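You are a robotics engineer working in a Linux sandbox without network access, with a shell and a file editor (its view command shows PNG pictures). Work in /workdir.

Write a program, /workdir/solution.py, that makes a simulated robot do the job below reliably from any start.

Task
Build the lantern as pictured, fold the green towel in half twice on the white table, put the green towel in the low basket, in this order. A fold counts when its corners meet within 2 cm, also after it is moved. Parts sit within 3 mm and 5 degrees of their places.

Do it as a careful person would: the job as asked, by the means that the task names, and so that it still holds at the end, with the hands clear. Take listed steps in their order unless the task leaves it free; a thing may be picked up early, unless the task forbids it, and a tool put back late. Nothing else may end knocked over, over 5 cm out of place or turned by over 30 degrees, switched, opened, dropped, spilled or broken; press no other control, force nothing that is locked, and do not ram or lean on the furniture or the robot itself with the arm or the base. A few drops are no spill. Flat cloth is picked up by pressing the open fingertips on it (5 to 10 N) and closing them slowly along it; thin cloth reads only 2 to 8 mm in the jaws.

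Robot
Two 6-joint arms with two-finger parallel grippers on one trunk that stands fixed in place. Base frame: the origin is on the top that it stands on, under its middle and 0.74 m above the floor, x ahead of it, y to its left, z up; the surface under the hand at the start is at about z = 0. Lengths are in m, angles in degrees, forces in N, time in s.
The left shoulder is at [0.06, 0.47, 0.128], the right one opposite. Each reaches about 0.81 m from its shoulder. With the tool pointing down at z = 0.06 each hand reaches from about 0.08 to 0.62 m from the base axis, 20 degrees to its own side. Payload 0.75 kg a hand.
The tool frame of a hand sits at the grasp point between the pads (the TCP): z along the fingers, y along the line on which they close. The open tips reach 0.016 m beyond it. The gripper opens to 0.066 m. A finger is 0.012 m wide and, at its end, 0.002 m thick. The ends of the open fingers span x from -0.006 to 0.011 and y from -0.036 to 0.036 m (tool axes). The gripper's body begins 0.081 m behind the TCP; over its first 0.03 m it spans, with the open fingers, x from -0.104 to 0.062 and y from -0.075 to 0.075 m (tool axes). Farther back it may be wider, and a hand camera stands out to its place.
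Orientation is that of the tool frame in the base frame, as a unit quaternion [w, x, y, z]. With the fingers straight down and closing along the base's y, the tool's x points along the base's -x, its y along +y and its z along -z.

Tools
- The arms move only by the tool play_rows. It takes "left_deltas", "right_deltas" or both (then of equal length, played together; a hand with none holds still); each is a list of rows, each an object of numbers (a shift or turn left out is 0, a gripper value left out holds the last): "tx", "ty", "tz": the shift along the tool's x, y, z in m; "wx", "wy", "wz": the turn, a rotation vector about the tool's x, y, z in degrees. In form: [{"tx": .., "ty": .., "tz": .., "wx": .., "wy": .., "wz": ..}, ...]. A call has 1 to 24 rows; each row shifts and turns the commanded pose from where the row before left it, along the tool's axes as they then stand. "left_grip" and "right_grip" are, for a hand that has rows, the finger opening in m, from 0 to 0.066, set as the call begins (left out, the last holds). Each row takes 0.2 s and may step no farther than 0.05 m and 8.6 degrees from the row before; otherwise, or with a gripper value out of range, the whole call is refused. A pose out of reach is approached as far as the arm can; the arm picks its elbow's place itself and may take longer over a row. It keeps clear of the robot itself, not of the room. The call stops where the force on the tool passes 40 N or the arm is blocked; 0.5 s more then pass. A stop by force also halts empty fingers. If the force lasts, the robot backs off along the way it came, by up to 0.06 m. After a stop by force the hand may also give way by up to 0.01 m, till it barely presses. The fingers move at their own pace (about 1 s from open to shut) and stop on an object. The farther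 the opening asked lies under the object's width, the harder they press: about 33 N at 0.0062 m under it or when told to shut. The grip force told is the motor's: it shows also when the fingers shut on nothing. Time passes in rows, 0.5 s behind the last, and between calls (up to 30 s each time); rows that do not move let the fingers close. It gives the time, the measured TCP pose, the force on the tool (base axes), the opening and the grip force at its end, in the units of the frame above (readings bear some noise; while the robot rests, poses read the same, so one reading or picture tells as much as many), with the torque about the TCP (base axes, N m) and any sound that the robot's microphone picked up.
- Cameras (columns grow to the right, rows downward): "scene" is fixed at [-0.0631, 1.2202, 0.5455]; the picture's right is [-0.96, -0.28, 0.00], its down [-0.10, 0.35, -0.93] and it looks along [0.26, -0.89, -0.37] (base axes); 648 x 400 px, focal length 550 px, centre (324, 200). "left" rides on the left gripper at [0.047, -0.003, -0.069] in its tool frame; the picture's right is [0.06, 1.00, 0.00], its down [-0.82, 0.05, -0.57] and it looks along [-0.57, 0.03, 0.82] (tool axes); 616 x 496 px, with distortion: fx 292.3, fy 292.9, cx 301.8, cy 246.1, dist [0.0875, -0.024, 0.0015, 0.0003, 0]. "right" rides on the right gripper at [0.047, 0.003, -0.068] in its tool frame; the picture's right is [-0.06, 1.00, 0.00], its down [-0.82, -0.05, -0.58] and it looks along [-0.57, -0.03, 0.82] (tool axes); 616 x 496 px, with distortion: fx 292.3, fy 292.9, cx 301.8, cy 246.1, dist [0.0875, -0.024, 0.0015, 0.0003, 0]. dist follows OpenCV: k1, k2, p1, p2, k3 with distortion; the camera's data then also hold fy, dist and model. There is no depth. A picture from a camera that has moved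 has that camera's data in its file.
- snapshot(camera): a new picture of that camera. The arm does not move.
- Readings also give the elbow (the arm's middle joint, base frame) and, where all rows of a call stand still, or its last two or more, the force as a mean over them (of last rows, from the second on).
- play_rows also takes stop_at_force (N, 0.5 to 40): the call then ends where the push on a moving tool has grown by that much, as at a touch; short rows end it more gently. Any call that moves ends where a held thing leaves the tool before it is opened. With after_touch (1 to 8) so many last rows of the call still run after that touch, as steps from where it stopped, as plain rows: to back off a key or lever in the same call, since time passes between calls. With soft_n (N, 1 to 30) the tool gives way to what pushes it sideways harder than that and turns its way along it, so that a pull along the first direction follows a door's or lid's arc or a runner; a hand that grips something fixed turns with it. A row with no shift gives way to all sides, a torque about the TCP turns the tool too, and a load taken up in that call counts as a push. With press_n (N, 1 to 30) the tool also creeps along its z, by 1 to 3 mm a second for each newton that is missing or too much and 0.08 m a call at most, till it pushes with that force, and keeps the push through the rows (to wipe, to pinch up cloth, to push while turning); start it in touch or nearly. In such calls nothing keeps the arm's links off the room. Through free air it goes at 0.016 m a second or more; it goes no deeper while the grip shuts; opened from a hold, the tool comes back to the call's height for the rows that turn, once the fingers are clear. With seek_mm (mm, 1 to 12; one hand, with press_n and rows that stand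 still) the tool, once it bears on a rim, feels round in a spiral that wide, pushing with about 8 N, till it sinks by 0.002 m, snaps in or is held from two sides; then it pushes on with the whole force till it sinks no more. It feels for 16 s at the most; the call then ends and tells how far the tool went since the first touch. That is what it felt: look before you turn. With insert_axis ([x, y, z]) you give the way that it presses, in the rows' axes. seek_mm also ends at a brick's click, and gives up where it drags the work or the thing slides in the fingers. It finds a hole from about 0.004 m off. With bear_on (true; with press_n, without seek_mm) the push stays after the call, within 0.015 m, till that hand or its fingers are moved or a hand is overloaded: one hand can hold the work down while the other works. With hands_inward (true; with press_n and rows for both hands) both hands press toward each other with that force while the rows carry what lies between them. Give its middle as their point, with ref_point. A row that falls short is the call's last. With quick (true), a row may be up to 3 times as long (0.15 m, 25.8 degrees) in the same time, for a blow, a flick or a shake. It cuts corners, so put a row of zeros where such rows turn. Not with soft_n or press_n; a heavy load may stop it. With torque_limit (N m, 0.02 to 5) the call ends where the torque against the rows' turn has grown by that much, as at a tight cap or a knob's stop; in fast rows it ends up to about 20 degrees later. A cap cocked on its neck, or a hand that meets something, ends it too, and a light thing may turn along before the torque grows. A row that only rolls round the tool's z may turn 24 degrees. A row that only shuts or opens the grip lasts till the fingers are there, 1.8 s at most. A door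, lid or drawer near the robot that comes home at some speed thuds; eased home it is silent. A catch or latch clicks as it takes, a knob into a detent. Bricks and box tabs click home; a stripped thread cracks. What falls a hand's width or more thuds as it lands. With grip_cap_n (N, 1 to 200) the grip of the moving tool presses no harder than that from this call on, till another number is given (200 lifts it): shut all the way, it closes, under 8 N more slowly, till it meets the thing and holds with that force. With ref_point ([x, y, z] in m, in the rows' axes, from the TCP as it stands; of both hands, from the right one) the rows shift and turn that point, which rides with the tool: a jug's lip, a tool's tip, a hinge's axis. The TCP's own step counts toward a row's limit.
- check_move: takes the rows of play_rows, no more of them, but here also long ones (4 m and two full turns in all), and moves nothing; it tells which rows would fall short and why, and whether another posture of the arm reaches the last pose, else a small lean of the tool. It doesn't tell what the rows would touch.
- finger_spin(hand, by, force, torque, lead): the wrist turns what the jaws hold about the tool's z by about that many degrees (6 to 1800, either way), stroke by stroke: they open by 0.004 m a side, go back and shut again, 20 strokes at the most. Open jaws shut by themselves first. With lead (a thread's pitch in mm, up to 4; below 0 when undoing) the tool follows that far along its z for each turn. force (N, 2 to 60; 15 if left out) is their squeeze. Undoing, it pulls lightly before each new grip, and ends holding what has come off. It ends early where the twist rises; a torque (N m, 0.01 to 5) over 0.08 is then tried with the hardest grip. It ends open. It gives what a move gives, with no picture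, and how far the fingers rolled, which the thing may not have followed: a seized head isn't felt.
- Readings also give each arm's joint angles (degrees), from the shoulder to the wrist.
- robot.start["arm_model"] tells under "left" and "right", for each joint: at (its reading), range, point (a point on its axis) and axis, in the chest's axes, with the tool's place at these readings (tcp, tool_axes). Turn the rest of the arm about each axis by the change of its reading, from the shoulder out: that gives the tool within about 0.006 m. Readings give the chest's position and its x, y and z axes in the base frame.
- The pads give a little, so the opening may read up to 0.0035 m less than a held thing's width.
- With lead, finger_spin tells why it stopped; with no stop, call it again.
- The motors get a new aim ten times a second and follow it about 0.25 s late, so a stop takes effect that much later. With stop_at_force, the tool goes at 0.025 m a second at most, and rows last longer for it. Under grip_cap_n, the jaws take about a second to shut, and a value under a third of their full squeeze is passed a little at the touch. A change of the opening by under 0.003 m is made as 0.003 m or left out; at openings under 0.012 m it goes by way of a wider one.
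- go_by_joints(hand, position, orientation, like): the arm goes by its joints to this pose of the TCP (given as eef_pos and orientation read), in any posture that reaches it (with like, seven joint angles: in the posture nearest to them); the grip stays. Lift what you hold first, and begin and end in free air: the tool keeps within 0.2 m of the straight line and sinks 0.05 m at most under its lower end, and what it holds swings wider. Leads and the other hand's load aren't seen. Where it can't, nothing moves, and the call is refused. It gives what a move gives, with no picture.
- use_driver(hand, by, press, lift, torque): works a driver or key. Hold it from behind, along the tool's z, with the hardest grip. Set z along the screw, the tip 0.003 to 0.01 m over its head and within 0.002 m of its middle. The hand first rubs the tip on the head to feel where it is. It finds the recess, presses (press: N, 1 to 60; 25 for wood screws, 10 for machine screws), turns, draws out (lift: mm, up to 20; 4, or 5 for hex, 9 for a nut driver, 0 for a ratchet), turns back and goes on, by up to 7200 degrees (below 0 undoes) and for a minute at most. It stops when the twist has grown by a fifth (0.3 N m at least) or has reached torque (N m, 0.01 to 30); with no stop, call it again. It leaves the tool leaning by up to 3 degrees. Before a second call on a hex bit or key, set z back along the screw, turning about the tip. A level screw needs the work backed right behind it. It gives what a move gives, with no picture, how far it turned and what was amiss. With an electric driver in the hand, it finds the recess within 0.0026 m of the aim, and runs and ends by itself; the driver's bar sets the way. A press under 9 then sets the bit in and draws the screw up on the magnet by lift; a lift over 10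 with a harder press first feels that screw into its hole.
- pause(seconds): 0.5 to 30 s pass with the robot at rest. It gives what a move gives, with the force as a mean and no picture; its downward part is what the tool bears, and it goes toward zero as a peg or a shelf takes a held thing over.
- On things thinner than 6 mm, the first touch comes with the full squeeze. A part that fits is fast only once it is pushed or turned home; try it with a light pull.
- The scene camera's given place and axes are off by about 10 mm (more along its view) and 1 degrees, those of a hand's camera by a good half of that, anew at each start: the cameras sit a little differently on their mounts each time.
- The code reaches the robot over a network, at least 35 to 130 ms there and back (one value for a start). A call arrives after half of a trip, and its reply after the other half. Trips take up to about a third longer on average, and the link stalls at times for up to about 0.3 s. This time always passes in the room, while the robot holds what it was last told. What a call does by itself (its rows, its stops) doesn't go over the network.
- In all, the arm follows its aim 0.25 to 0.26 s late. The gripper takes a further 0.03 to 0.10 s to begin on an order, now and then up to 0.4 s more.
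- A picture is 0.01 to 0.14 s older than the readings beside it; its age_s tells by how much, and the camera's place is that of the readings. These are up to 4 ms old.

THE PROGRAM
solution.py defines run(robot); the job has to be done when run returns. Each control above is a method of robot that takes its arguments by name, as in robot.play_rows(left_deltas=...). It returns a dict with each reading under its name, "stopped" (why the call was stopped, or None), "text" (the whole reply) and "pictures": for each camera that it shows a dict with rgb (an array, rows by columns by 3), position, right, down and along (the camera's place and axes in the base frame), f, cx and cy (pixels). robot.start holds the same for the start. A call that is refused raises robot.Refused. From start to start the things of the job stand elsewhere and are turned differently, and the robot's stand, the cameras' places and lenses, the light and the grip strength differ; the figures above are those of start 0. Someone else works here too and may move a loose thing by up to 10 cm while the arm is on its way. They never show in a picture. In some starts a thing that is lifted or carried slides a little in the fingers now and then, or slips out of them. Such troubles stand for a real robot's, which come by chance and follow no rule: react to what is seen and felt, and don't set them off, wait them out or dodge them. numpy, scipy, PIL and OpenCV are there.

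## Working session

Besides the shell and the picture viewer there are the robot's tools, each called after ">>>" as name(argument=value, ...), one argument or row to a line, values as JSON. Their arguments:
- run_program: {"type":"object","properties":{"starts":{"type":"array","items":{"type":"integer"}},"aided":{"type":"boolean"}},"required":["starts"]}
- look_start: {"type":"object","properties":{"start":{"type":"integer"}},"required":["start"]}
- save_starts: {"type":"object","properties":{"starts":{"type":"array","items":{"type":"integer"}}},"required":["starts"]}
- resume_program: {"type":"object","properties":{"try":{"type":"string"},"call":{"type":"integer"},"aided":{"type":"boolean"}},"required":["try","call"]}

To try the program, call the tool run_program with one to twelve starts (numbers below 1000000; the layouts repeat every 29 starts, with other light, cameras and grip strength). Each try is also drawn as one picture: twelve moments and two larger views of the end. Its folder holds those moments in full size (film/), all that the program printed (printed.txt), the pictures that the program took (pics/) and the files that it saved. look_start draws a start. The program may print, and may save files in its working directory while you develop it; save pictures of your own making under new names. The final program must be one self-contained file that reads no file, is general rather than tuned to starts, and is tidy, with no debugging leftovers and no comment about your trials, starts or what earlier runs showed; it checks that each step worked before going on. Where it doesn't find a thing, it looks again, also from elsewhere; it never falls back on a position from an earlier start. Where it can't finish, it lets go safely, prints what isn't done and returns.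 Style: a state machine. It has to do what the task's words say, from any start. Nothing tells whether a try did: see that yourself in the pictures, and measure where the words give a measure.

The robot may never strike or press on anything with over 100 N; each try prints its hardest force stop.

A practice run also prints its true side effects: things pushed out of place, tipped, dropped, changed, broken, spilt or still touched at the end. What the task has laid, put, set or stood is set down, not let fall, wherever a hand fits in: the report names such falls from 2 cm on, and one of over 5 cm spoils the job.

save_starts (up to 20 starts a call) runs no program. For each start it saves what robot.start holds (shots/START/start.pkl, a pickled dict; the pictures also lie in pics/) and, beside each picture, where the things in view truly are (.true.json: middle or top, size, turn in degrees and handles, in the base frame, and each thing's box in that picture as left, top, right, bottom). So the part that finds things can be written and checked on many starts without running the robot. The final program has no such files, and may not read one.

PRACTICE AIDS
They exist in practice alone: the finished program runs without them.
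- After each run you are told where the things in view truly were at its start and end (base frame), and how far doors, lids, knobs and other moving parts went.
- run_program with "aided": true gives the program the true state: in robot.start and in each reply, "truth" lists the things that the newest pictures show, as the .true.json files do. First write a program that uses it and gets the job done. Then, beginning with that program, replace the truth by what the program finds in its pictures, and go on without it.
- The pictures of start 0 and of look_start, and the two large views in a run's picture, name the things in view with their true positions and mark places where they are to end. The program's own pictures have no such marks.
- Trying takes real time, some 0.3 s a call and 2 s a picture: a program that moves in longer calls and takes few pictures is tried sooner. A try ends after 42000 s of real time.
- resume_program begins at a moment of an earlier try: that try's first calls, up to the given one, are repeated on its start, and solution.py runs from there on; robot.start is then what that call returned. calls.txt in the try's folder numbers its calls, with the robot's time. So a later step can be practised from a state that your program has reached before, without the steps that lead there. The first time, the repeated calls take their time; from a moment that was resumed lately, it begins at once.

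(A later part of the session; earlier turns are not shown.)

```bash
cd /workdir && cat src/60_cloth.py; ls runs/233_start431; ls runs/233_start431/pics | tail -20; cat runs/233_start431/printed.txt
```

```text
# ---------------------------------------------------------------- finding the towel and the basket

LAYER = 0.005                              # what each layer of the towel adds to its height


def level(layers):
    """Height of the uppermost of so many layers."""
    return layers * LAYER - 0.002


def cloth_from_above(view, chart, z):
    """On a chart: how much each place looks like the towel, its brightness, and where the view shows it."""
    light, valid = view.from_above(chart, z)
    light = light * view.white / view.white[1] / view.arm.tint + 0.002
    green = np.log(light[..., 1] / light[..., 0]) + 0.5 * np.log(light[..., 1] / light[..., 2])
    return np.float32(np.clip((green - 0.15) / 0.25, 0, 1)), np.float32(np.log(light[..., 1] + 0.01)), np.float32(valid)


def slid(image, cells):
    """The image as it is so many cells farther on."""
    return cv2.warpAffine(image, np.float32([[1, 0, -cells[1]], [0, 1, -cells[0]]]), image.shape[::-1])


def line_mean(image, along, start, end):
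    """The mean of an image along a line from each of its cells."""
    half = int(max(abs(start), abs(end))) + 1
    kernel = np.zeros((2 * half + 1, 2 * half + 1), np.float32)
    np.add.at(kernel, tuple(np.int32(np.round(half + np.outer(along[:2], np.linspace(start, end, 200))))), 1 / 200)
    return cv2.filter2D(image, -1, kernel, borderType=cv2.BORDER_CONSTANT)


class Corner:
    """A corner of the cloth, with the heading from its tip into the cloth."""

    def __init__(self, tip, inward):
        self.tip, self.inward = np.array(tip, float), inward

    def inset(self, depth):
        return self.tip + direction(self.inward) * depth


def find_corner(view, guess, slack, uppermost=True):
    """The corner near a guess: that of the uppermost layer, whose edges cast thin shadows, or that of the outline."""
    step, side_length = MM, 0.06
    chart = Chart(guess.tip - slack - side_length - 0.02, guess.tip + slack + side_length + 0.02, step)
    green, bright, valid = cloth_from_above(view, chart, guess.tip[2])
    scores, headings = [], []
    for side in (1, -1):
        angles, rays = guess.inward + side * 45 + np.arange(-24, 25, 3), []
        for angle in angles:
            along, out = direction(angle), direction(angle + side * 90) * MM / step
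            greens, brights = (line_mean(image, along, -0.004 / step, 0.004 / step) for image in (green, bright))
            inside, outside = slid(greens, -2.5 * out), slid(greens, 2.5 * out)
            edge = inside - outside
            if uppermost:
                shadow = slid(brights, 2 * out)
                depth = np.minimum(slid(brights, -2 * out), slid(brights, 11 * out) + 0.02) - shadow
                edge = 0.6 * edge + inside * outside * depth / (np.abs(depth) + 0.08)
            shown = np.float32(slid(valid, -6 * out) + slid(valid, 11 * out) > 1.99)
            total, count = (line_mean(np.float32(image), along, 0.003 / step, side_length / step) for image in (edge * shown, shown))
            rays.append(total / (count + 0.15) * 1.15 - 0.003 * abs(angle - angles.mean()))
        scores.append(np.max(rays, axis=0))
        headings.append(angles[np.argmax(rays, axis=0)])
    away = np.linalg.norm(chart.points(guess.tip[2]) - guess.tip, axis=2) / slack
    merit = np.where((away < 1) & (valid > 0), scores[0] + scores[1] + 0.5 * np.minimum(*scores) - 0.15 * away, -1)
    cell = np.unravel_index(merit.argmax(), merit.shape)
    score = min(scores[0][cell], scores[1][cell])
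    note("corner", chart.place(cell) / MM, headings[0][cell], headings[1][cell], "%.2f %.2f" % (scores[0][cell], scores[1][cell]))
    if merit[cell] < 0 or score < 0.38:
        return None
    return Corner(at_height(chart.place(cell), guess.tip[2]), (headings[0][cell] + headings[1][cell]) / 2)


def ledge_width(view, frame, side, z):
    """How far the uppermost layer ends short of the outline on one side of a corner, by the innermost shadow of an edge."""
    chart = Chart(frame.p - 0.09, frame.p + 0.09, MM)
    green, bright, _ = cloth_from_above(view, chart, z)
    inward, beside, shadows = np.arange(-0.008, 0.045, MM), np.arange(0.012, 0.06, MM), []
    for skew in range(-12, 13, 3):
        lines = frame.outward(direction(0) * inward[:, None, None] + direction(skew + 90 * side) * beside[:, None])
        greens, brights = (chart.lookup(image, lines).mean(1) for image in (green, bright))
        shadows.append((brights[5:] - brights[1:-4]) * (greens[:-5] > 0.8))
    shadow = np.max(shadows, axis=0)
    edges = [i for i in np.flatnonzero(shadow > max(0.2, 0.55 * shadow.max())) if shadow[i] == shadow[max(i - 4, 0):i + 5].max()]
    return inward[3 + edges[-1]] if edges else 0.0


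class Spread:
    """The towel's outline in some views, and the four-sided figure that it fills or would fill if it lay open."""

    def __init__(self, views, z):
        self.chart = chart = Chart((0.0, -0.62), (0.72, 0.62), 0.002)
        seen, green = np.zeros((2, *chart.shape))
        for view in views:
            cloth, _, valid = cloth_from_above(view, chart, z)
            weight = valid * (view.camera.p[2] / np.sum((chart.points() - view.camera.p) ** 2, axis=2)) ** 2
            seen, green = seen + weight, green + weight * cloth
        mask = cv2.morphologyEx(np.uint8(green > 0.5 * seen), cv2.MORPH_OPEN, disc(2))
        _, labels, stats, _ = cv2.connectedComponentsWithStats(mask)
        areas = np.r_[0, stats[1:, cv2.CC_STAT_AREA]] * chart.step ** 2
        self.mask, self.area, self.z = np.uint8(labels == areas.argmax()), areas.max(), z
        cells = max(cv2.findContours(self.mask, cv2.RETR_EXTERNAL, cv2.CHAIN_APPROX_NONE)[0], key=len)[:, 0, ::-1]
        self.rim = chart.place(cells)
        self.unseen = self.rim[cv2.erode(np.uint8(seen > 0), disc(3))[tuple(cells.T)] == 0]

    def measure(self):
        """Finds the corners, the middle, the heading of the sides that run away from the robot, and the size."""
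        self.corners = self.four_sides(self.z)
        for corner in self.corners:
            outermost = self.rim[(self.rim @ direction(corner.inward)[:2]).argmin()]
            if self.flap(corner) is None and length(outermost - corner.tip[:2]) < 0.035:
                corner.tip = at_height(outermost, self.z) - direction(corner.inward) * 0.003
        a, b, c, d = (at_height(corner.tip, 0) for corner in self.corners)
        self.middle, self.turn = (a + b + c + d) / 4, heading(b + c - a - d + np.cross(c + d - a - b, UP))
        self.depth, self.width = length(b + c - a - d) / 2, length(c + d - a - b) / 2
        return self

    def leading_spot(self, way, margin):
        """The place on the towel that lies foremost when it slides this way, a margin inside its rim."""
        inside = cv2.distanceTransform(self.mask, cv2.DIST_L2, 5) * self.chart.step
        spots = self.middle + unit(way) * np.arange(0, 0.3, 0.005)[:, None]
        return spots[np.flatnonzero(np.r_[True, self.chart.lookup(inside, spots)[1:] >= margin]).max()]

    def four_sides(self, z):
        """The corners in turn: near right, far right, far left, near left."""
        tangents = np.roll(self.rim, -6, 0) - np.roll(self.rim, 6, 0)
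        facing = np.degrees(np.arctan2(tangents[:, 1], tangents[:, 0])) - 90
        turn = max(range(-44, 46), key=lambda t: np.exp(-(((facing - t + 45) % 90 - 45) / 8) ** 2).sum() * (1 - abs(t) / 200))
        sides = []
        for nominal in turn + np.array([180, 270, 0, 90]):
            lines = []
            for angle in nominal + np.arange(-18, 19):
                normal = direction(angle)[:2]
                offsets = self.rim[np.abs(wrapped(facing - angle)) < 25] @ normal
                support = (np.abs(offsets - offsets[:, None]) < 0.003).sum(1)
                lines += [(support.max(), angle, offsets[support == support.max()].mean())] if len(offsets) else []
            if not lines:
                raise Trouble("the towel's outline has no four sides")
            sides.append(max(lines)[1:])
        return [Corner(at_height(np.linalg.solve([direction(a)[:2], direction(b)[:2]], [s, t]), z), a + wrapped(b - a) / 2 + 180)
                for (a, s), (b, t) in zip(sides, sides[1:] + sides[:1])]

    def flap(self, corner):
        """Where a corner should lie that has been turned over onto the towel; None if it lies out flat."""
        nearest = self.rim[np.linalg.norm(self.rim - corner.tip[:2], axis=1).argmin()]
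        if length(nearest - corner.tip[:2]) < 0.025:
            return None
        crease = self.rim[np.linalg.norm(self.rim - nearest, axis=1) < 0.7 * length(nearest - corner.tip[:2])]
        normal = at_height(np.linalg.svd(crease - crease.mean(0), full_matrices=False)[2][1], 0)
        depth = (at_height(crease.mean(0), 0) - corner.tip) @ normal
        tip = corner.tip + normal * 2 * depth
        return Corner(at_height(tip, level(2)), 2 * heading(normal) + 180 - corner.inward)


class Basket:
    """The low wire basket: the middle of its floor and the heading of its long sides."""

    LENGTH, WIDTH, HEIGHT = 0.368, 0.188, 0.068    # of its rim
    FLOOR = 0.005

    def __init__(self, middle, turn):
        self.frame, self.middle, self.turn = Pose(middle, about_z(turn)), middle, turn

    def clearance(self, points):
        beyond = np.abs(self.frame.inward(points)) - [self.LENGTH / 2, self.WIDTH / 2, self.HEIGHT]
        return np.where(beyond.max(1) > 0, np.linalg.norm(np.maximum(beyond, 0), axis=1), beyond.max(1)).min()

    def overstep(self, points):
        """How far beyond its walls those of the points lie that are lower than its rim."""
        beyond = np.abs(self.frame.inward(points)) - [self.LENGTH / 2, self.WIDTH / 2, self.HEIGHT]
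        return beyond[beyond[:, 2] < 0.003, :2].max()


def find_basket(views, near, sides_needed, turns=np.arange(-90, 90, 1.5)):
    """The basket near a place, by the dark wire of its rim; None unless so many of its sides show."""
    chart = Chart(near - 0.42, near + 0.42, 0.003)
    wire, seen = np.zeros((2, *chart.shape), np.float32)
    for view in views:
        light, valid = view.from_above(chart, Basket.HEIGHT)
        bright = np.log(light[..., 1] + 0.02)
        valid = cv2.erode(np.uint8(valid & ~(cv2.morphologyEx(np.uint8(is_green(light)), cv2.MORPH_OPEN, disc(3)) > 0)), disc(2))
        wire += valid * np.clip(cv2.morphologyEx(bright, cv2.MORPH_BLACKHAT, disc(3)), 0, 1.2) * np.clip(1.5 - 5 * light[..., 1], 0, 1)
        seen += valid
    shown = np.float32(seen > 0)
    wire = blurred(wire / np.maximum(seen, 1), 0.6)
    best = (0.0, None, None)
    for turn in turns:
        sides = []
        for angle, long, apart in ((turn, Basket.LENGTH, Basket.WIDTH), (turn + 90, Basket.WIDTH, Basket.LENGTH)):
            half, out = (long / 2 - 0.015) / chart.step, direction(angle + 90) / chart.step
            total, count = (line_mean(image, direction(angle), -half, half) for image in (wire, shown))
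            line = total / (count + 0.1)
            sides += [slid(line, out * way * apart / 2) - 0.5 * slid(line, out * way * (apart / 2 + 0.009)) for way in (1, -1)]
        merit = np.mean(sides, axis=0) + np.sort(sides, axis=0)[-sides_needed]
        if merit.max() > best[0]:
            cell = np.unravel_index(merit.argmax(), merit.shape)
            best = (merit.max(), Basket(at_height(chart.place(cell), 0), turn), sorted(side[cell] for side in sides))
    note("basket", best[1] and best[1].middle / MM, best[1] and best[1].turn, np.array(best[2] or [0]) * 100)
    return best[1] if best[1] and best[2][-sides_needed] > 0.3 else None
calls.txt
film
film.png
pics
printed.txt
solution.py
462_right.json
462_right.png
464_right.json
464_right.png
480_right.json
480_right.png
484_right.json
484_right.png
490_right.json
490_right.png
492_right.json
492_right.png
494_right.json
494_right.png
495_right.json
495_right.png
510_right.json
510_right.png
511_right.json
511_right.png
fit_part: stopped in row 3 (left hand): the force on the tool passed its limit at 44 N (the readings are from after the stop)
Done.
```

```bash
cd /workdir && cat dev/pm.py; cat dev/t_led.py; for s in 428 429 430 431 432 433 434 435 436 437 438 439; do echo $s $(ls runs/233_start$s/pics | grep png | tail -14 | tr '\n' ' '); done
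```

```text
import sys,glob,cv2,numpy as np
run,cols,k=sys.argv[1],int(sys.argv[2]),float(sys.argv[3]); ims=[]
for n in sys.argv[4:]:
    im=cv2.imread(glob.glob('/workdir/runs/%s/pics/%03d_*.png'%(run,int(n)))[0]); im=cv2.resize(cv2.rotate(im,cv2.ROTATE_180),None,fx=k,fy=k,interpolation=cv2.INTER_AREA)
    im=np.uint8(np.clip(im*(215/np.percentile(im,95)),0,255)); cv2.putText(im,n,(4,16),0,0.55,(0,255,255),1); ims.append(im)
ims+=[ims[0]*0]*(-len(ims)%cols); cv2.imwrite('/workdir/out/m.png',np.vstack([np.hstack(ims[i:i+cols]) for i in range(0,len(ims),cols)]))
import glob,sys,numpy as np
rows=[]
def tr(l): return np.array([[int(x) for x in c.split(',')] for c in l.split('|')[0].split()[1:]])
for f in [f for f in sorted(glob.glob('/workdir/runs/*/notes.txt')) if int(f.split('/')[-2][:3])>=175]:
    L=open(f).read().split('\n'); st=''; T=None
    for i,l in enumerate(L):
        if l.startswith('=='): st=l.split()[1]
        if l.startswith('TRUTH'): T=tr(l)
        if l.startswith('ledge') and st=='even_in_basket' and T is not None:
            rows.append((float(l.split()[1]),np.linalg.norm(T[:,None,:2]-T[:,:2],axis=2).max()))
import collections
d=collections.defaultdict(list)
for a,b in rows: d[a].append(round(b))
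for k in sorted(d): print(k,sorted(d[k]))
428 396_right.png 414_right.png 415_right.png 433_right.png 434_right.png 437_right.png 438_right.png 440_right.png 455_right.png 459_right.png 465_right.png 467_right.png 469_right.png 470_right.png
429 417_left.png 419_left.png 421_left.png 426_right.png 427_right.png 429_right.png 430_right.png 432_right.png 447_right.png 450_right.png 456_right.png 458_right.png 460_right.png 461_right.png
430 386_left.png 388_left.png 390_left.png 393_right.png 394_right.png 396_right.png 397_right.png 400_right.png 413_right.png 416_right.png 423_right.png 425_right.png 427_right.png 428_right.png
431 439_right.png 457_right.png 458_right.png 461_right.png 462_right.png 464_right.png 480_right.png 484_right.png 490_right.png 492_right.png 494_right.png 495_right.png 510_right.png 511_right.png
432 503_left.png 506_right.png 507_right.png 509_right.png 510_right.png 512_right.png 529_right.png 532_right.png 540_right.png 542_right.png 545_right.png 546_right.png 561_right.png 562_right.png
433 439_right.png 456_right.png 457_right.png 477_right.png 478_right.png 480_right.png 481_right.png 483_right.png 499_right.png 503_right.png 509_right.png 511_right.png 513_right.png 514_right.png
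434 423_left.png 426_right.png 427_right.png 443_right.png 444_right.png 446_right.png 447_right.png 449_right.png 468_right.png 471_right.png 478_right.png 480_right.png 482_right.png 483_right.png
435 507_right.png 509_right.png 510_right.png 512_right.png 527_right.png 530_right.png 536_right.png 538_right.png 540_right.png 541_right.png 558_right.png 559_right.png 571_right.png 572_right.png
436 379_left.png 381_left.png 383_left.png 386_right.png 387_right.png 389_right.png 390_right.png 392_right.png 409_right.png 413_right.png 419_right.png 421_right.png 423_right.png 424_right.png
437 430_left.png 433_right.png 434_right.png 448_right.png 449_right.png 452_right.png 453_right.png 455_right.png 472_right.png 476_right.png 482_right.png 484_right.png 486_right.png 487_right.png
438 630_left.png 632_left.png 635_right.png 637_right.png 638_right.png 640_right.png 641_right.png 643_right.png 659_right.png 662_right.png 668_right.png 670_right.png 672_right.png 673_right.png
439 424_right.png 441_right.png 442_right.png 444_right.png 445_right.png 458_right.png 459_right.png 462_right.png 479_right.png 483_right.png 489_right.png 491_right.png 493_right.png 494_right.png
```

```bash
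cd /workdir && cat > dev/pm2.py <<'E'
import sys,glob,cv2,numpy as np
run,cols,k=sys.argv[1],int(sys.argv[2]),float(sys.argv[3]); ims=[]
for a in sys.argv[4:]:
    s,n=a.split(':')
    im=cv2.imread(glob.glob('/workdir/runs/%s_start%s/pics/%03d_*.png'%(run,s,int(n)))[0]); im=cv2.resize(cv2.rotate(im,cv2.ROTATE_180),None,fx=k,fy=k,interpolation=cv2.INTER_AREA)
    im=np.uint8(np.clip(im*(215/np.percentile(im,95)),0,255)); cv2.putText(im,a,(4,16),0,0.55,(0,255,255),1); ims.append(im)
ims+=[ims[0]*0]*(-len(ims)%cols); cv2.imwrite('/workdir/out/m.png',np.vstack([np.hstack(ims[i:i+cols]) for i in range(0,len(ims),cols)]))
E
python3 dev/pm2.py 233 4 0.7 431:458 431:462 431:495 431:511 435:507 435:510 435:541 435:572 438:638 438:641 438:673 438:670 439:442 439:459 439:494 439:491
```

```text
(no output)
```

View /workdir/out/m.png

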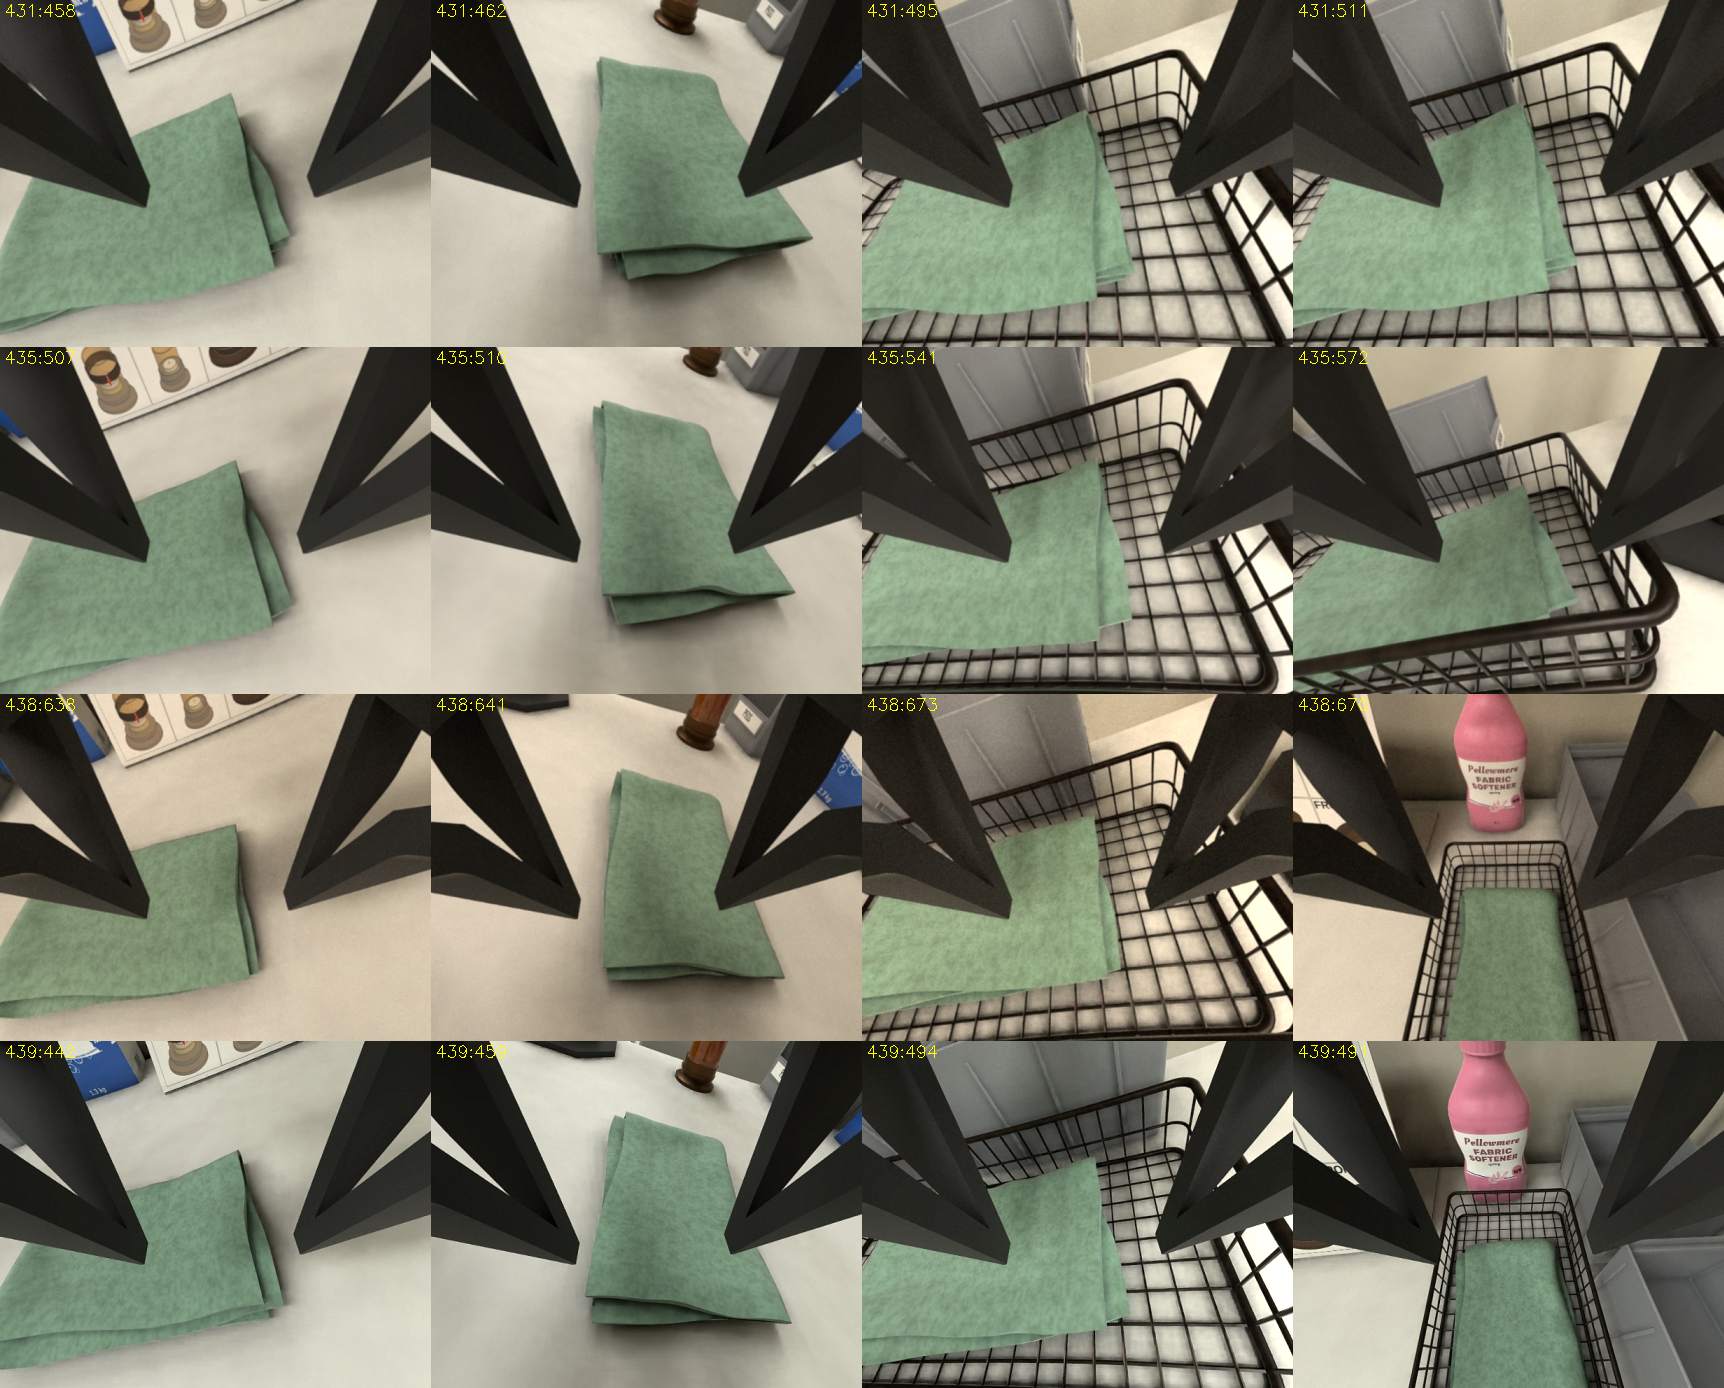

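```bash
cd /workdir && cat dev/ft.sh; cat dev/tb.py; cat dev/t_pk.py; cat mk.sh; ls dev; sed -n 262,290p src/70_towel.py
```

```text
for d in "$@"; do echo "--- $d"; cat runs/$d*/notes.txt | sed -n '/== \(slide_towel\|fold_once\|check_fold\)/,$p' | grep -E "^==|TRUTH|landing|^goal|^ledge|^shut|^pinch r|misfit|TROUBLE|^spread 0" | sed -e 's/TRUTH \([^ ]*\) \([^ ]*\) \([^ ]*\) \([^ ]*\) | rel\([^|]*\)|.*/T \1 \2 \3 \4/' -e 's/ call.*//' -e 's/ off .*//' -e 's/ edge .*//' | grep -v "== look_at\|== check_fold" | cut -c1-70 | tr '\n' ';' | sed 's/==/\n/g'; echo; done
# corner offsets from the second fold on
import sys,glob,re,numpy as np
for d in sorted(sum([glob.glob('/workdir/runs/%s*'%a) for a in sys.argv[1:]],[])):
    out=[]; tag=''; st=''; last=None; two=False
    for l in list(open(d+'/notes.txt'))+['== end']:
        l=re.sub(' +',' ',l).replace('[ ','[').replace(' ]',']').strip()
        if l.startswith('=='):
            if last is not None and st!='pick_up_towel' and np.ptp(last[:,:2],axis=0).max()<80:
                c=last; e=c-c[0]; e=np.c_[-e[:,0],-e[:,1]] if 'basket' in st else np.c_[-e[:,1],e[:,0]]
                if not (st.startswith('even') and 'F' not in tag): out.append('%s%s p%d,%d,%d l%d,%d,%d M%d'%({'fold_twice':'F2','slide_towel':'sl','lay_in_basket':'\n      BASKET'}.get(st,'SIDE' if st=='even_side' else 'tug' if st.startswith('even') else st),tag,*e[1:,0],*e[1:,1],max(np.linalg.norm((a-b)[:2]) for a in c for b in c)))
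                else: out.append(tag.replace('L','S') if st=='even_side' else tag)
            elif '!' in tag or st=='pick_up_towel': out.append(st[:4]+tag)
            st=l.split()[1]; last=None; tag=''
        elif l.startswith('TRUTH'): last=np.array([list(map(int,p.split(','))) for p in l.split()[1:5]])
        elif l.startswith('ledge'): tag+=' L%.0f'%float(l.split()[1])
        elif l.startswith('shut') and st in('pick_up_towel',): tag+=' w'+l.split()[1]
        elif l.startswith('tips'): f=re.findall(r'\[(.*?)\]',l); tag+=' F%.0f'%float(f[1].split()[2])+(' r%.0f'%-float(l.split()[-1]) if st=='even_in_basket' else '')
        elif l.startswith('TROUBLE'): tag+=' !'+l[8:50]
    print(d[-3:],' |'.join(out))
import glob,sys,re,numpy as np
def tr(l): return np.array([[int(x) for x in c.split(',')] for c in l.split('|')[0].split()[1:]])
for f in sorted(glob.glob('/workdir/runs/%s_*/notes.txt'%sys.argv[1])):
    L=open(f).read().split('\n'); st=''; T=None; out=[]; on=False
    def rel(): return '['+' '.join('%d,%d'%tuple((T[i]-T[1])[:2]) for i in (0,2,3))+']'
    for l in L:
        if l.startswith('=='):
            st=l.split()[1]
            if st=='pick_up_towel': on=True
            if on and st in('pick_up_towel','find_basket','check_basket','finish'): out.append('\n    '*(st=='pick_up_towel')+st[:4]+rel())
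        if l.startswith('TRUTH'): T=tr(l)
        if on and l.startswith(('shut','left behind','ledge')): out.append(l.replace('left behind','lb'))
        if on and l.startswith('pinch'): out.append('d'+l.split()[3])
    print(f.split('/')[-2][-3:],*out)
#!/bin/bash
# usage: mk.sh [python lines]  builds the practice solution.py from src/*, the practice hooks and the given lines
cd /workdir; (cat src/*.py dev/note.py dev/hooks.py; for x in "$@"; do if [ -f "$x" ]; then cat "$x"; else echo "$x"; fi; done) > solution.py; python3 -c "import ast;ast.parse(open('/workdir/solution.py').read())" && wc -l solution.py
70_orderA.py
90_orderA.py
all.sh
base0.py
bs.py
cal1.py
cal2.py
cal3.py
cal4.py
cal5.py
cal6.py
carry.py
cloth_lib.py
common.py
crops.py
cy.py
cyc.py
cyc2.py
cyc3.py
cyc4.py
cyc5.py
cyc6.py
cyc7.py
data.py
e1.py
e10.py
e2.py
e3.py
e4.py
e5.py
e6.py
e7.py
e8.py
e9.py
exp_band.py
exp_cloth1.py
exp_cloth2.py
exp_cloth3.py
exp_cloth4.py
exp_cloth5.py
exp_cloth6.py
exp_cloth7.py
exp_cloth8.py
exp_fine.py
exp_fric.py
exp_l1.py
exp_step.py
exp_tv.py
f1.py
f2.py
f2a.py
f2all.py
f2stat.py
flaps.py
flapx.py
from031.py
ft.sh
gm.py
hooks.py
hs.py
kin0.py
left_behind.py
lib.py
lt.py
m.sh
meas.py
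montage.py
mosaic.py
moved.py
n.sh
nn.sh
note.py
old_60.py
old_70.py
p_393.py
p_band.py
p_drag.py
p_f2.py
p_hold.py
p_ly.py
p_miss.py
p_probe.py
p_s2.py
p_s3.py
p_sl2.py
p_sl3.py
p_snag.py
p_take.py
p_tug.py
pc.py
pm.py
pm2.py
pp.sh
probe.py
r068.py
relay.py
sc.py
sc1.py
scs.py
show.py
side.py
st.py
t.sh
t_393.py
t_393b.py
t_apex.py
t_apex2.py
t_basket.py
t_bk.py
t_cal.py
t_cal2.py
t_carry.py
t_chart.py
t_cloth.py
t_col.py
t_cup.py
t_elbow.py
t_f1.py
t_f2.py
t_glass.py
t_hold.py
t_hold2.py
t_hold3.py
t_hold4.py
t_hull.py
t_lay.py
t_lay2.py
t_lean.py
t_led.py
t_ledge.py
t_ledge2.py
t_ledge3.py
t_left.py
t_left2.py
t_low.py
t_ly.py
t_p2.py
t_parts.py
t_pick.py
t_pk.py
t_reach2.py
t_reach3.py
t_rims.py
t_roll.py
t_room2.py
t_seq.py
t_side.py
t_survey.py
t_sweep.py
t_tea.py
t_tea2.py
t_tugs.py
t_w.py
t_weave.py
t_wide.py
t_wide2.py
t_zoom.py
tails.py
tb.py
td.py
tk.py
truth.py
tt.py
tug.py
tugb.py
tw.py
unused.py
v.py
vc.py
vis0.py
vm.py
vv.py
vz.py
x.py
x1.py
xb.py
        arm, lean = pinch.arm, rise_angle(layers, pinch.opening)
        scooping = [(pinch.depth, pinch.aside, rise_angle(layers, 0))] if layers > 1 else []
        frame, rim = self.sight_edge(pinch, corner, layers, [(0.01, pinch.aside, lean)] + scooping)
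        edge, R = frame.outward(np.array([edge_at(rim, pinch.aside), pinch.aside, 0])), pinch.axes(lean, pinch.nod)
        middle = edge + pinch.along * (pinch.depth - pinch.opening / 2)
        touch = self.touch(arm, middle + UP * layers * 0.002, R, pinch.opening)
        give = 0.007 * length((middle - arm.shoulder)[:2])             # the arm is the softer the farther it reaches
        arm.move(tips_at(at_height(middle, touch - give), R), step=0.002, free=False)
        pinch.depth, pinch.aside = (arm.tips - edge) @ pinch.along + pinch.opening / 2, frame.inward(arm.tips)[1]
        note("pinch", arm.side, "nod", pinch.nod, "off", frame.inward(edge)[0] / MM, "touch", touch / MM, "a", pinch.depth / MM, "side", pinch.aside / MM, arm.force)

    def narrow(self, arm, opening, pose, step):
        """Sets the grip on the way to a pose; loose cloth between the fingers comes and goes, so that is no slip."""
        for attempt in range(3):
            try:
                return arm.play(arm.line(pose, step=step) + [None] * (1 if opening else 3), opening, free=False)
            except Slip:
                continue
            except Jam:
                pose = pose.shifted(UP * 0.002)

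    def scoop(self, pinch):
        """Shuts the fingers on two layers in stages. The inner one pins them, the outer one scoops along the table."""
        pin = pinch.arm.target.outward(TIPS) + pinch.gape(pinch.opening, rise_angle(2, pinch.opening))
        for opening, lift in ((0.037, 0), (0.026, 0), (0.014, 0.0007), (0, 0.002)):
            lean = rise_angle(2, opening)
            self.narrow(pinch.arm, opening, pinch.pose(pin + UP * lift - pinch.gape(opening or 0.006, lean), lean), 0.007)

    def slice_under(self, pinch, corner):
```

```bash
cd /workdir && bash dev/ft.sh 230 2>&1 | cut -c1-150 | head -120
```

```text
--- 230

 slide_towel;T 186,-10,3 475,-11,11 468,446,3 172,446,6;spread 0 1345.4 [328. 217.] 0.6 [187.9 -10.1] [480.1 -18.1] [470.2 448;
 fold_once;pinch right nod 21;shut 4.0 4.3;T 185,-6,3 461,-3,21 454,444,5 195,453,7;goal right [-24.   6.];goal left [5. 2.];landing 35;landing 15;T 1
 fold_twice;shut 6.2;T 177,-1,3 192,-12,10 219,431,27 215,432,3;goal left [  1. -12.];landing 28;T 177,-1,3 193,-13,8 177,-6,17 177,-2,22;misfit left 
 even_end;ledge 9.0;T 177,-1,3 193,-13,8 177,-6,17 177,-2,22;
 even_side;ledge 0.0;T 177,-1,3 193,-13,8 177,-6,17 177,-2,22;
 pick_up_towel;pinch right depth 38.0;shut 10.0;T 186,-2,8 188,2,37 171,10,45 172,14,49;T 195,71,315 189,78,348 172,87,355 172,93,358;
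 lay_in_basket;T 267,-197,43 277,-202,67 288,-188,75 299,-192,77;T 244,-196,7 243,-205,13 247,-189,18 256,-186,23;
 check_basket;
 even_in_basket;ledge 13.0;T 244,-196,7 243,-205,13 247,-189,18 256,-186,23;
 finish;
 end None;
 survey;
 place_foot;
 pick_part;
 fit_part;
 check_part;
 pick_part;
 fit_part;
 check_part;
 pick_part;
 fit_part;
 check_part;
 pick_part;
 fit_part;
 check_part;
 pick_part;
 fit_part;
 check_part;TROUBLE the crown does not sit in its place;
 put_back;
 pick_part;
 fit_part;
 check_part;
 find_basket;spread 0 1082.2 [385.4  88.2] 1.3 [ 239.9 -144.2] [ 539.7 -131.1] [524;
 open_flap;T 235,-141,3 384,-25,8 517,317,3 224,313,7;spread 0 1253.6 [381.3  89.2] 1.5 [ 237.9 -142.2] [ 537.5 -131.2] [522;
 open_flap;T 249,-146,3 541,-137,9 517,317,3 223,310,7;spread 0 1338.0 [387.   83.5] 2.2 [ 250.  -148.2] [ 548.2 -144. ] [522;
 slide_towel;T 179,-1,3 470,-6,9 464,451,3 169,456,8;spread 0 1339.1 [324.  222.5] -0.2 [179.9  -2.1] [474.1 -14.1] [468.2 ;
 fold_once;pinch right nod 18;shut 2.6 4.1;T 177,2,3 452,2,23 452,449,5 192,462,7;goal right [-25.   8.];goal left [3. 2.];landing 35;landing 11;T 168
 fold_twice;shut 7.4;T 168,9,3 175,-3,7 189,434,32 204,442,20;goal left [-8.  8.];landing 28;T 166,14,3 173,1,7 168,2,15 164,16,19;misfit left [-2. 13
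 even_end;ledge 17.0;T 167,5,3 175,-8,7 169,-6,14 164,3,20;
 even_end;ledge 9.0;T 167,5,3 175,-8,7 169,-6,14 164,3,20;
 even_side;ledge 0.0;T 167,5,3 175,-8,7 169,-6,14 164,3,20;
 pick_up_towel;pinch right depth 38.0;shut 8.6;T 153,15,9 165,4,20 153,9,31 149,17,31;T 173,76,315 175,82,341 162,89,348 158,96,348;
 lay_in_basket;T 276,-186,18 287,-184,41 285,-176,54 296,-170,56;T 290,-173,7 282,-180,19 272,-175,25 282,-169,28;
 check_basket;
 even_in_basket;ledge 9.0;T 290,-173,7 282,-180,19 272,-175,25 282,-169,28;
 finish;
 end None;
 survey;
 place_foot;
 pick_part;
 fit_part;
 check_part;
 pick_part;
 fit_part;
 check_part;
 pick_part;
 fit_part;
 check_part;
 pick_part;
 fit_part;
 check_part;
 pick_part;
 fit_part;
 check_part;
 find_basket;spread 0 1074.3 [367.5  94.3] 5.7 [ 240.1 -146.3] [ 537. -114.] [489.9;
 open_flap;T 235,-142,3 375,-17,8 483,334,3 191,309,7;spread 0 1244.8 [363.9  98.6] 6.1 [ 238.1 -142.3] [ 539.9 -109.4] [483;
 open_flap;T 242,-144,3 531,-122,18 484,334,3 191,307,7;spread 0 1346.8 [366.   92.5] 5.7 [ 244.  -144.3] [ 542.3 -131.9] [483;
 slide_towel;T 185,-2,3 476,-4,12 468,454,3 173,454,7;spread 0 1345.4 [327.5 225.5] 0.7 [185.8  -2.1] [482.1  -8.2] [468.1 4;
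 fold_once;pinch right nod 24;shut 2.5 5.0;T 186,0,3 462,7,15 454,450,5 194,459,6;goal right [-24.   6.];goal left [ 5. -1.];landing 35;landing 15;T 1
 fold_twice;shut 7.2;T 173,4,3 185,-8,12 202,425,42 209,437,22;goal left [-11.  -1.];landing 28;T 173,4,3 185,-9,7 177,-10,12 170,5,18;misfit left [-4
 slide_towel;T 202,17,3 215,6,7 207,4,12 199,18,18;
 even_end;ledge 17.0;T 204,5,3 218,-5,7 208,-8,11 200,3,20;
 even_end;ledge 10.0;T 204,5,3 218,-5,7 208,-8,11 200,3,20;
 even_side;ledge 0.0;T 204,5,3 218,-5,7 208,-8,11 200,3,20;
 pick_up_towel;pinch right depth 38.0;shut 10.4;T 203,8,12 210,7,30 197,9,41 190,19,48;T 207,84,324 212,82,344 198,84,352 190,96,355;
 lay_in_basket;T 277,-196,42 280,-202,62 283,-194,72 297,-187,75;T 259,-194,7 250,-204,10 251,-195,17 264,-183,23;
 check_basket;
 even_in_basket;ledge 16.0;T 259,-194,7 250,-204,10 251,-195,17 264,-183,23;
 finish;
 end None;
 survey;
 place_foot;
 pick_part;
 fit_part;
 check_part;
 pick_part;
 fit_part;TROUBLE the tealight does not go in;
 put_back;
 pick_part;
 fit_part;
 check_part;
 pick_part;
 fit_part;
 check_part;
 pick_part;TROUBLE the fingers have missed the band;
 put_back;
 pick_part;
 fit_part;
 check_part;
 pick_part;
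 fit_part;
 check_part;
 find_basket;spread 0 1080.8 [375.3  93.9] 5.9 [ 248.1 -146.3] [ 543.3 -113. ] [495;
 open_flap;T 238,-146,3 378,-19,8 489,327,3 197,302,6;spread 0 1253.6 [371.  95.] 5.9 [ 244.1 -146.3] [ 542.2 -111.9] [493.9;
 open_flap;T 249,-154,3 541,-129,9 490,324,3 199,296,5;spread 0 1348.6 [377.5  88. ] 6.1 [ 254.1 -150.3] [ 554.3 -127.9] [495;
 slide_towel;T 189,-10,3 480,-8,9 468,448,3 173,446,4;spread 0 1347.2 [334.  221.5] 2.1 [197.9 -10.2] [492.1  -8.1] [470.1 4;
 fold_once;pinch right nod 27;shut 4.2 4.2;T 201,-11,3 462,-5,4 454,447,5 195,448,4;goal right [-24.   2.];goal left [ 5. -6.];landing 35;landing 23;T
 slide_towel;T 180,9,3 179,-2,19 202,451,10 205,461,3;
 fold_twice;shut 7.3;T 180,11,3 179,-1,19 219,441,26 226,440,12;goal left [1. 3.];landing 28;T 180,10,3 177,-2,8 185,-6,16 186,0,21;misfit left [7. 4.
 even_end;ledge 5.0;T 180,10,3 177,-2,8 185,-6,16 186,0,21;
 even_side;ledge 11.0;T 180,10,3 177,-2,8 184,-6,16 183,-1,21;
 even_side;ledge 7.0;T 180,10,3 177,-2,8 184,-6,16 183,-1,21;
 pick_up_towel;pinch right depth 38.0;shut 9.0;T 197,6,13 182,7,39 187,8,49 188,12,53;T 199,83,331 180,86,353 184,87,362 185,91,366;
 lay_in_basket;T 261,-205,49 269,-197,72 271,-204,79 277,-204,81;T 233,-198,7 227,-196,13 229,-203,21 235,-200,26;
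 check_basket;
 even_in_basket;ledge 9.0;T 233,-198,7 227,-196,13 229,-203,21 235,-200,26;
 finish;
 end None;
```

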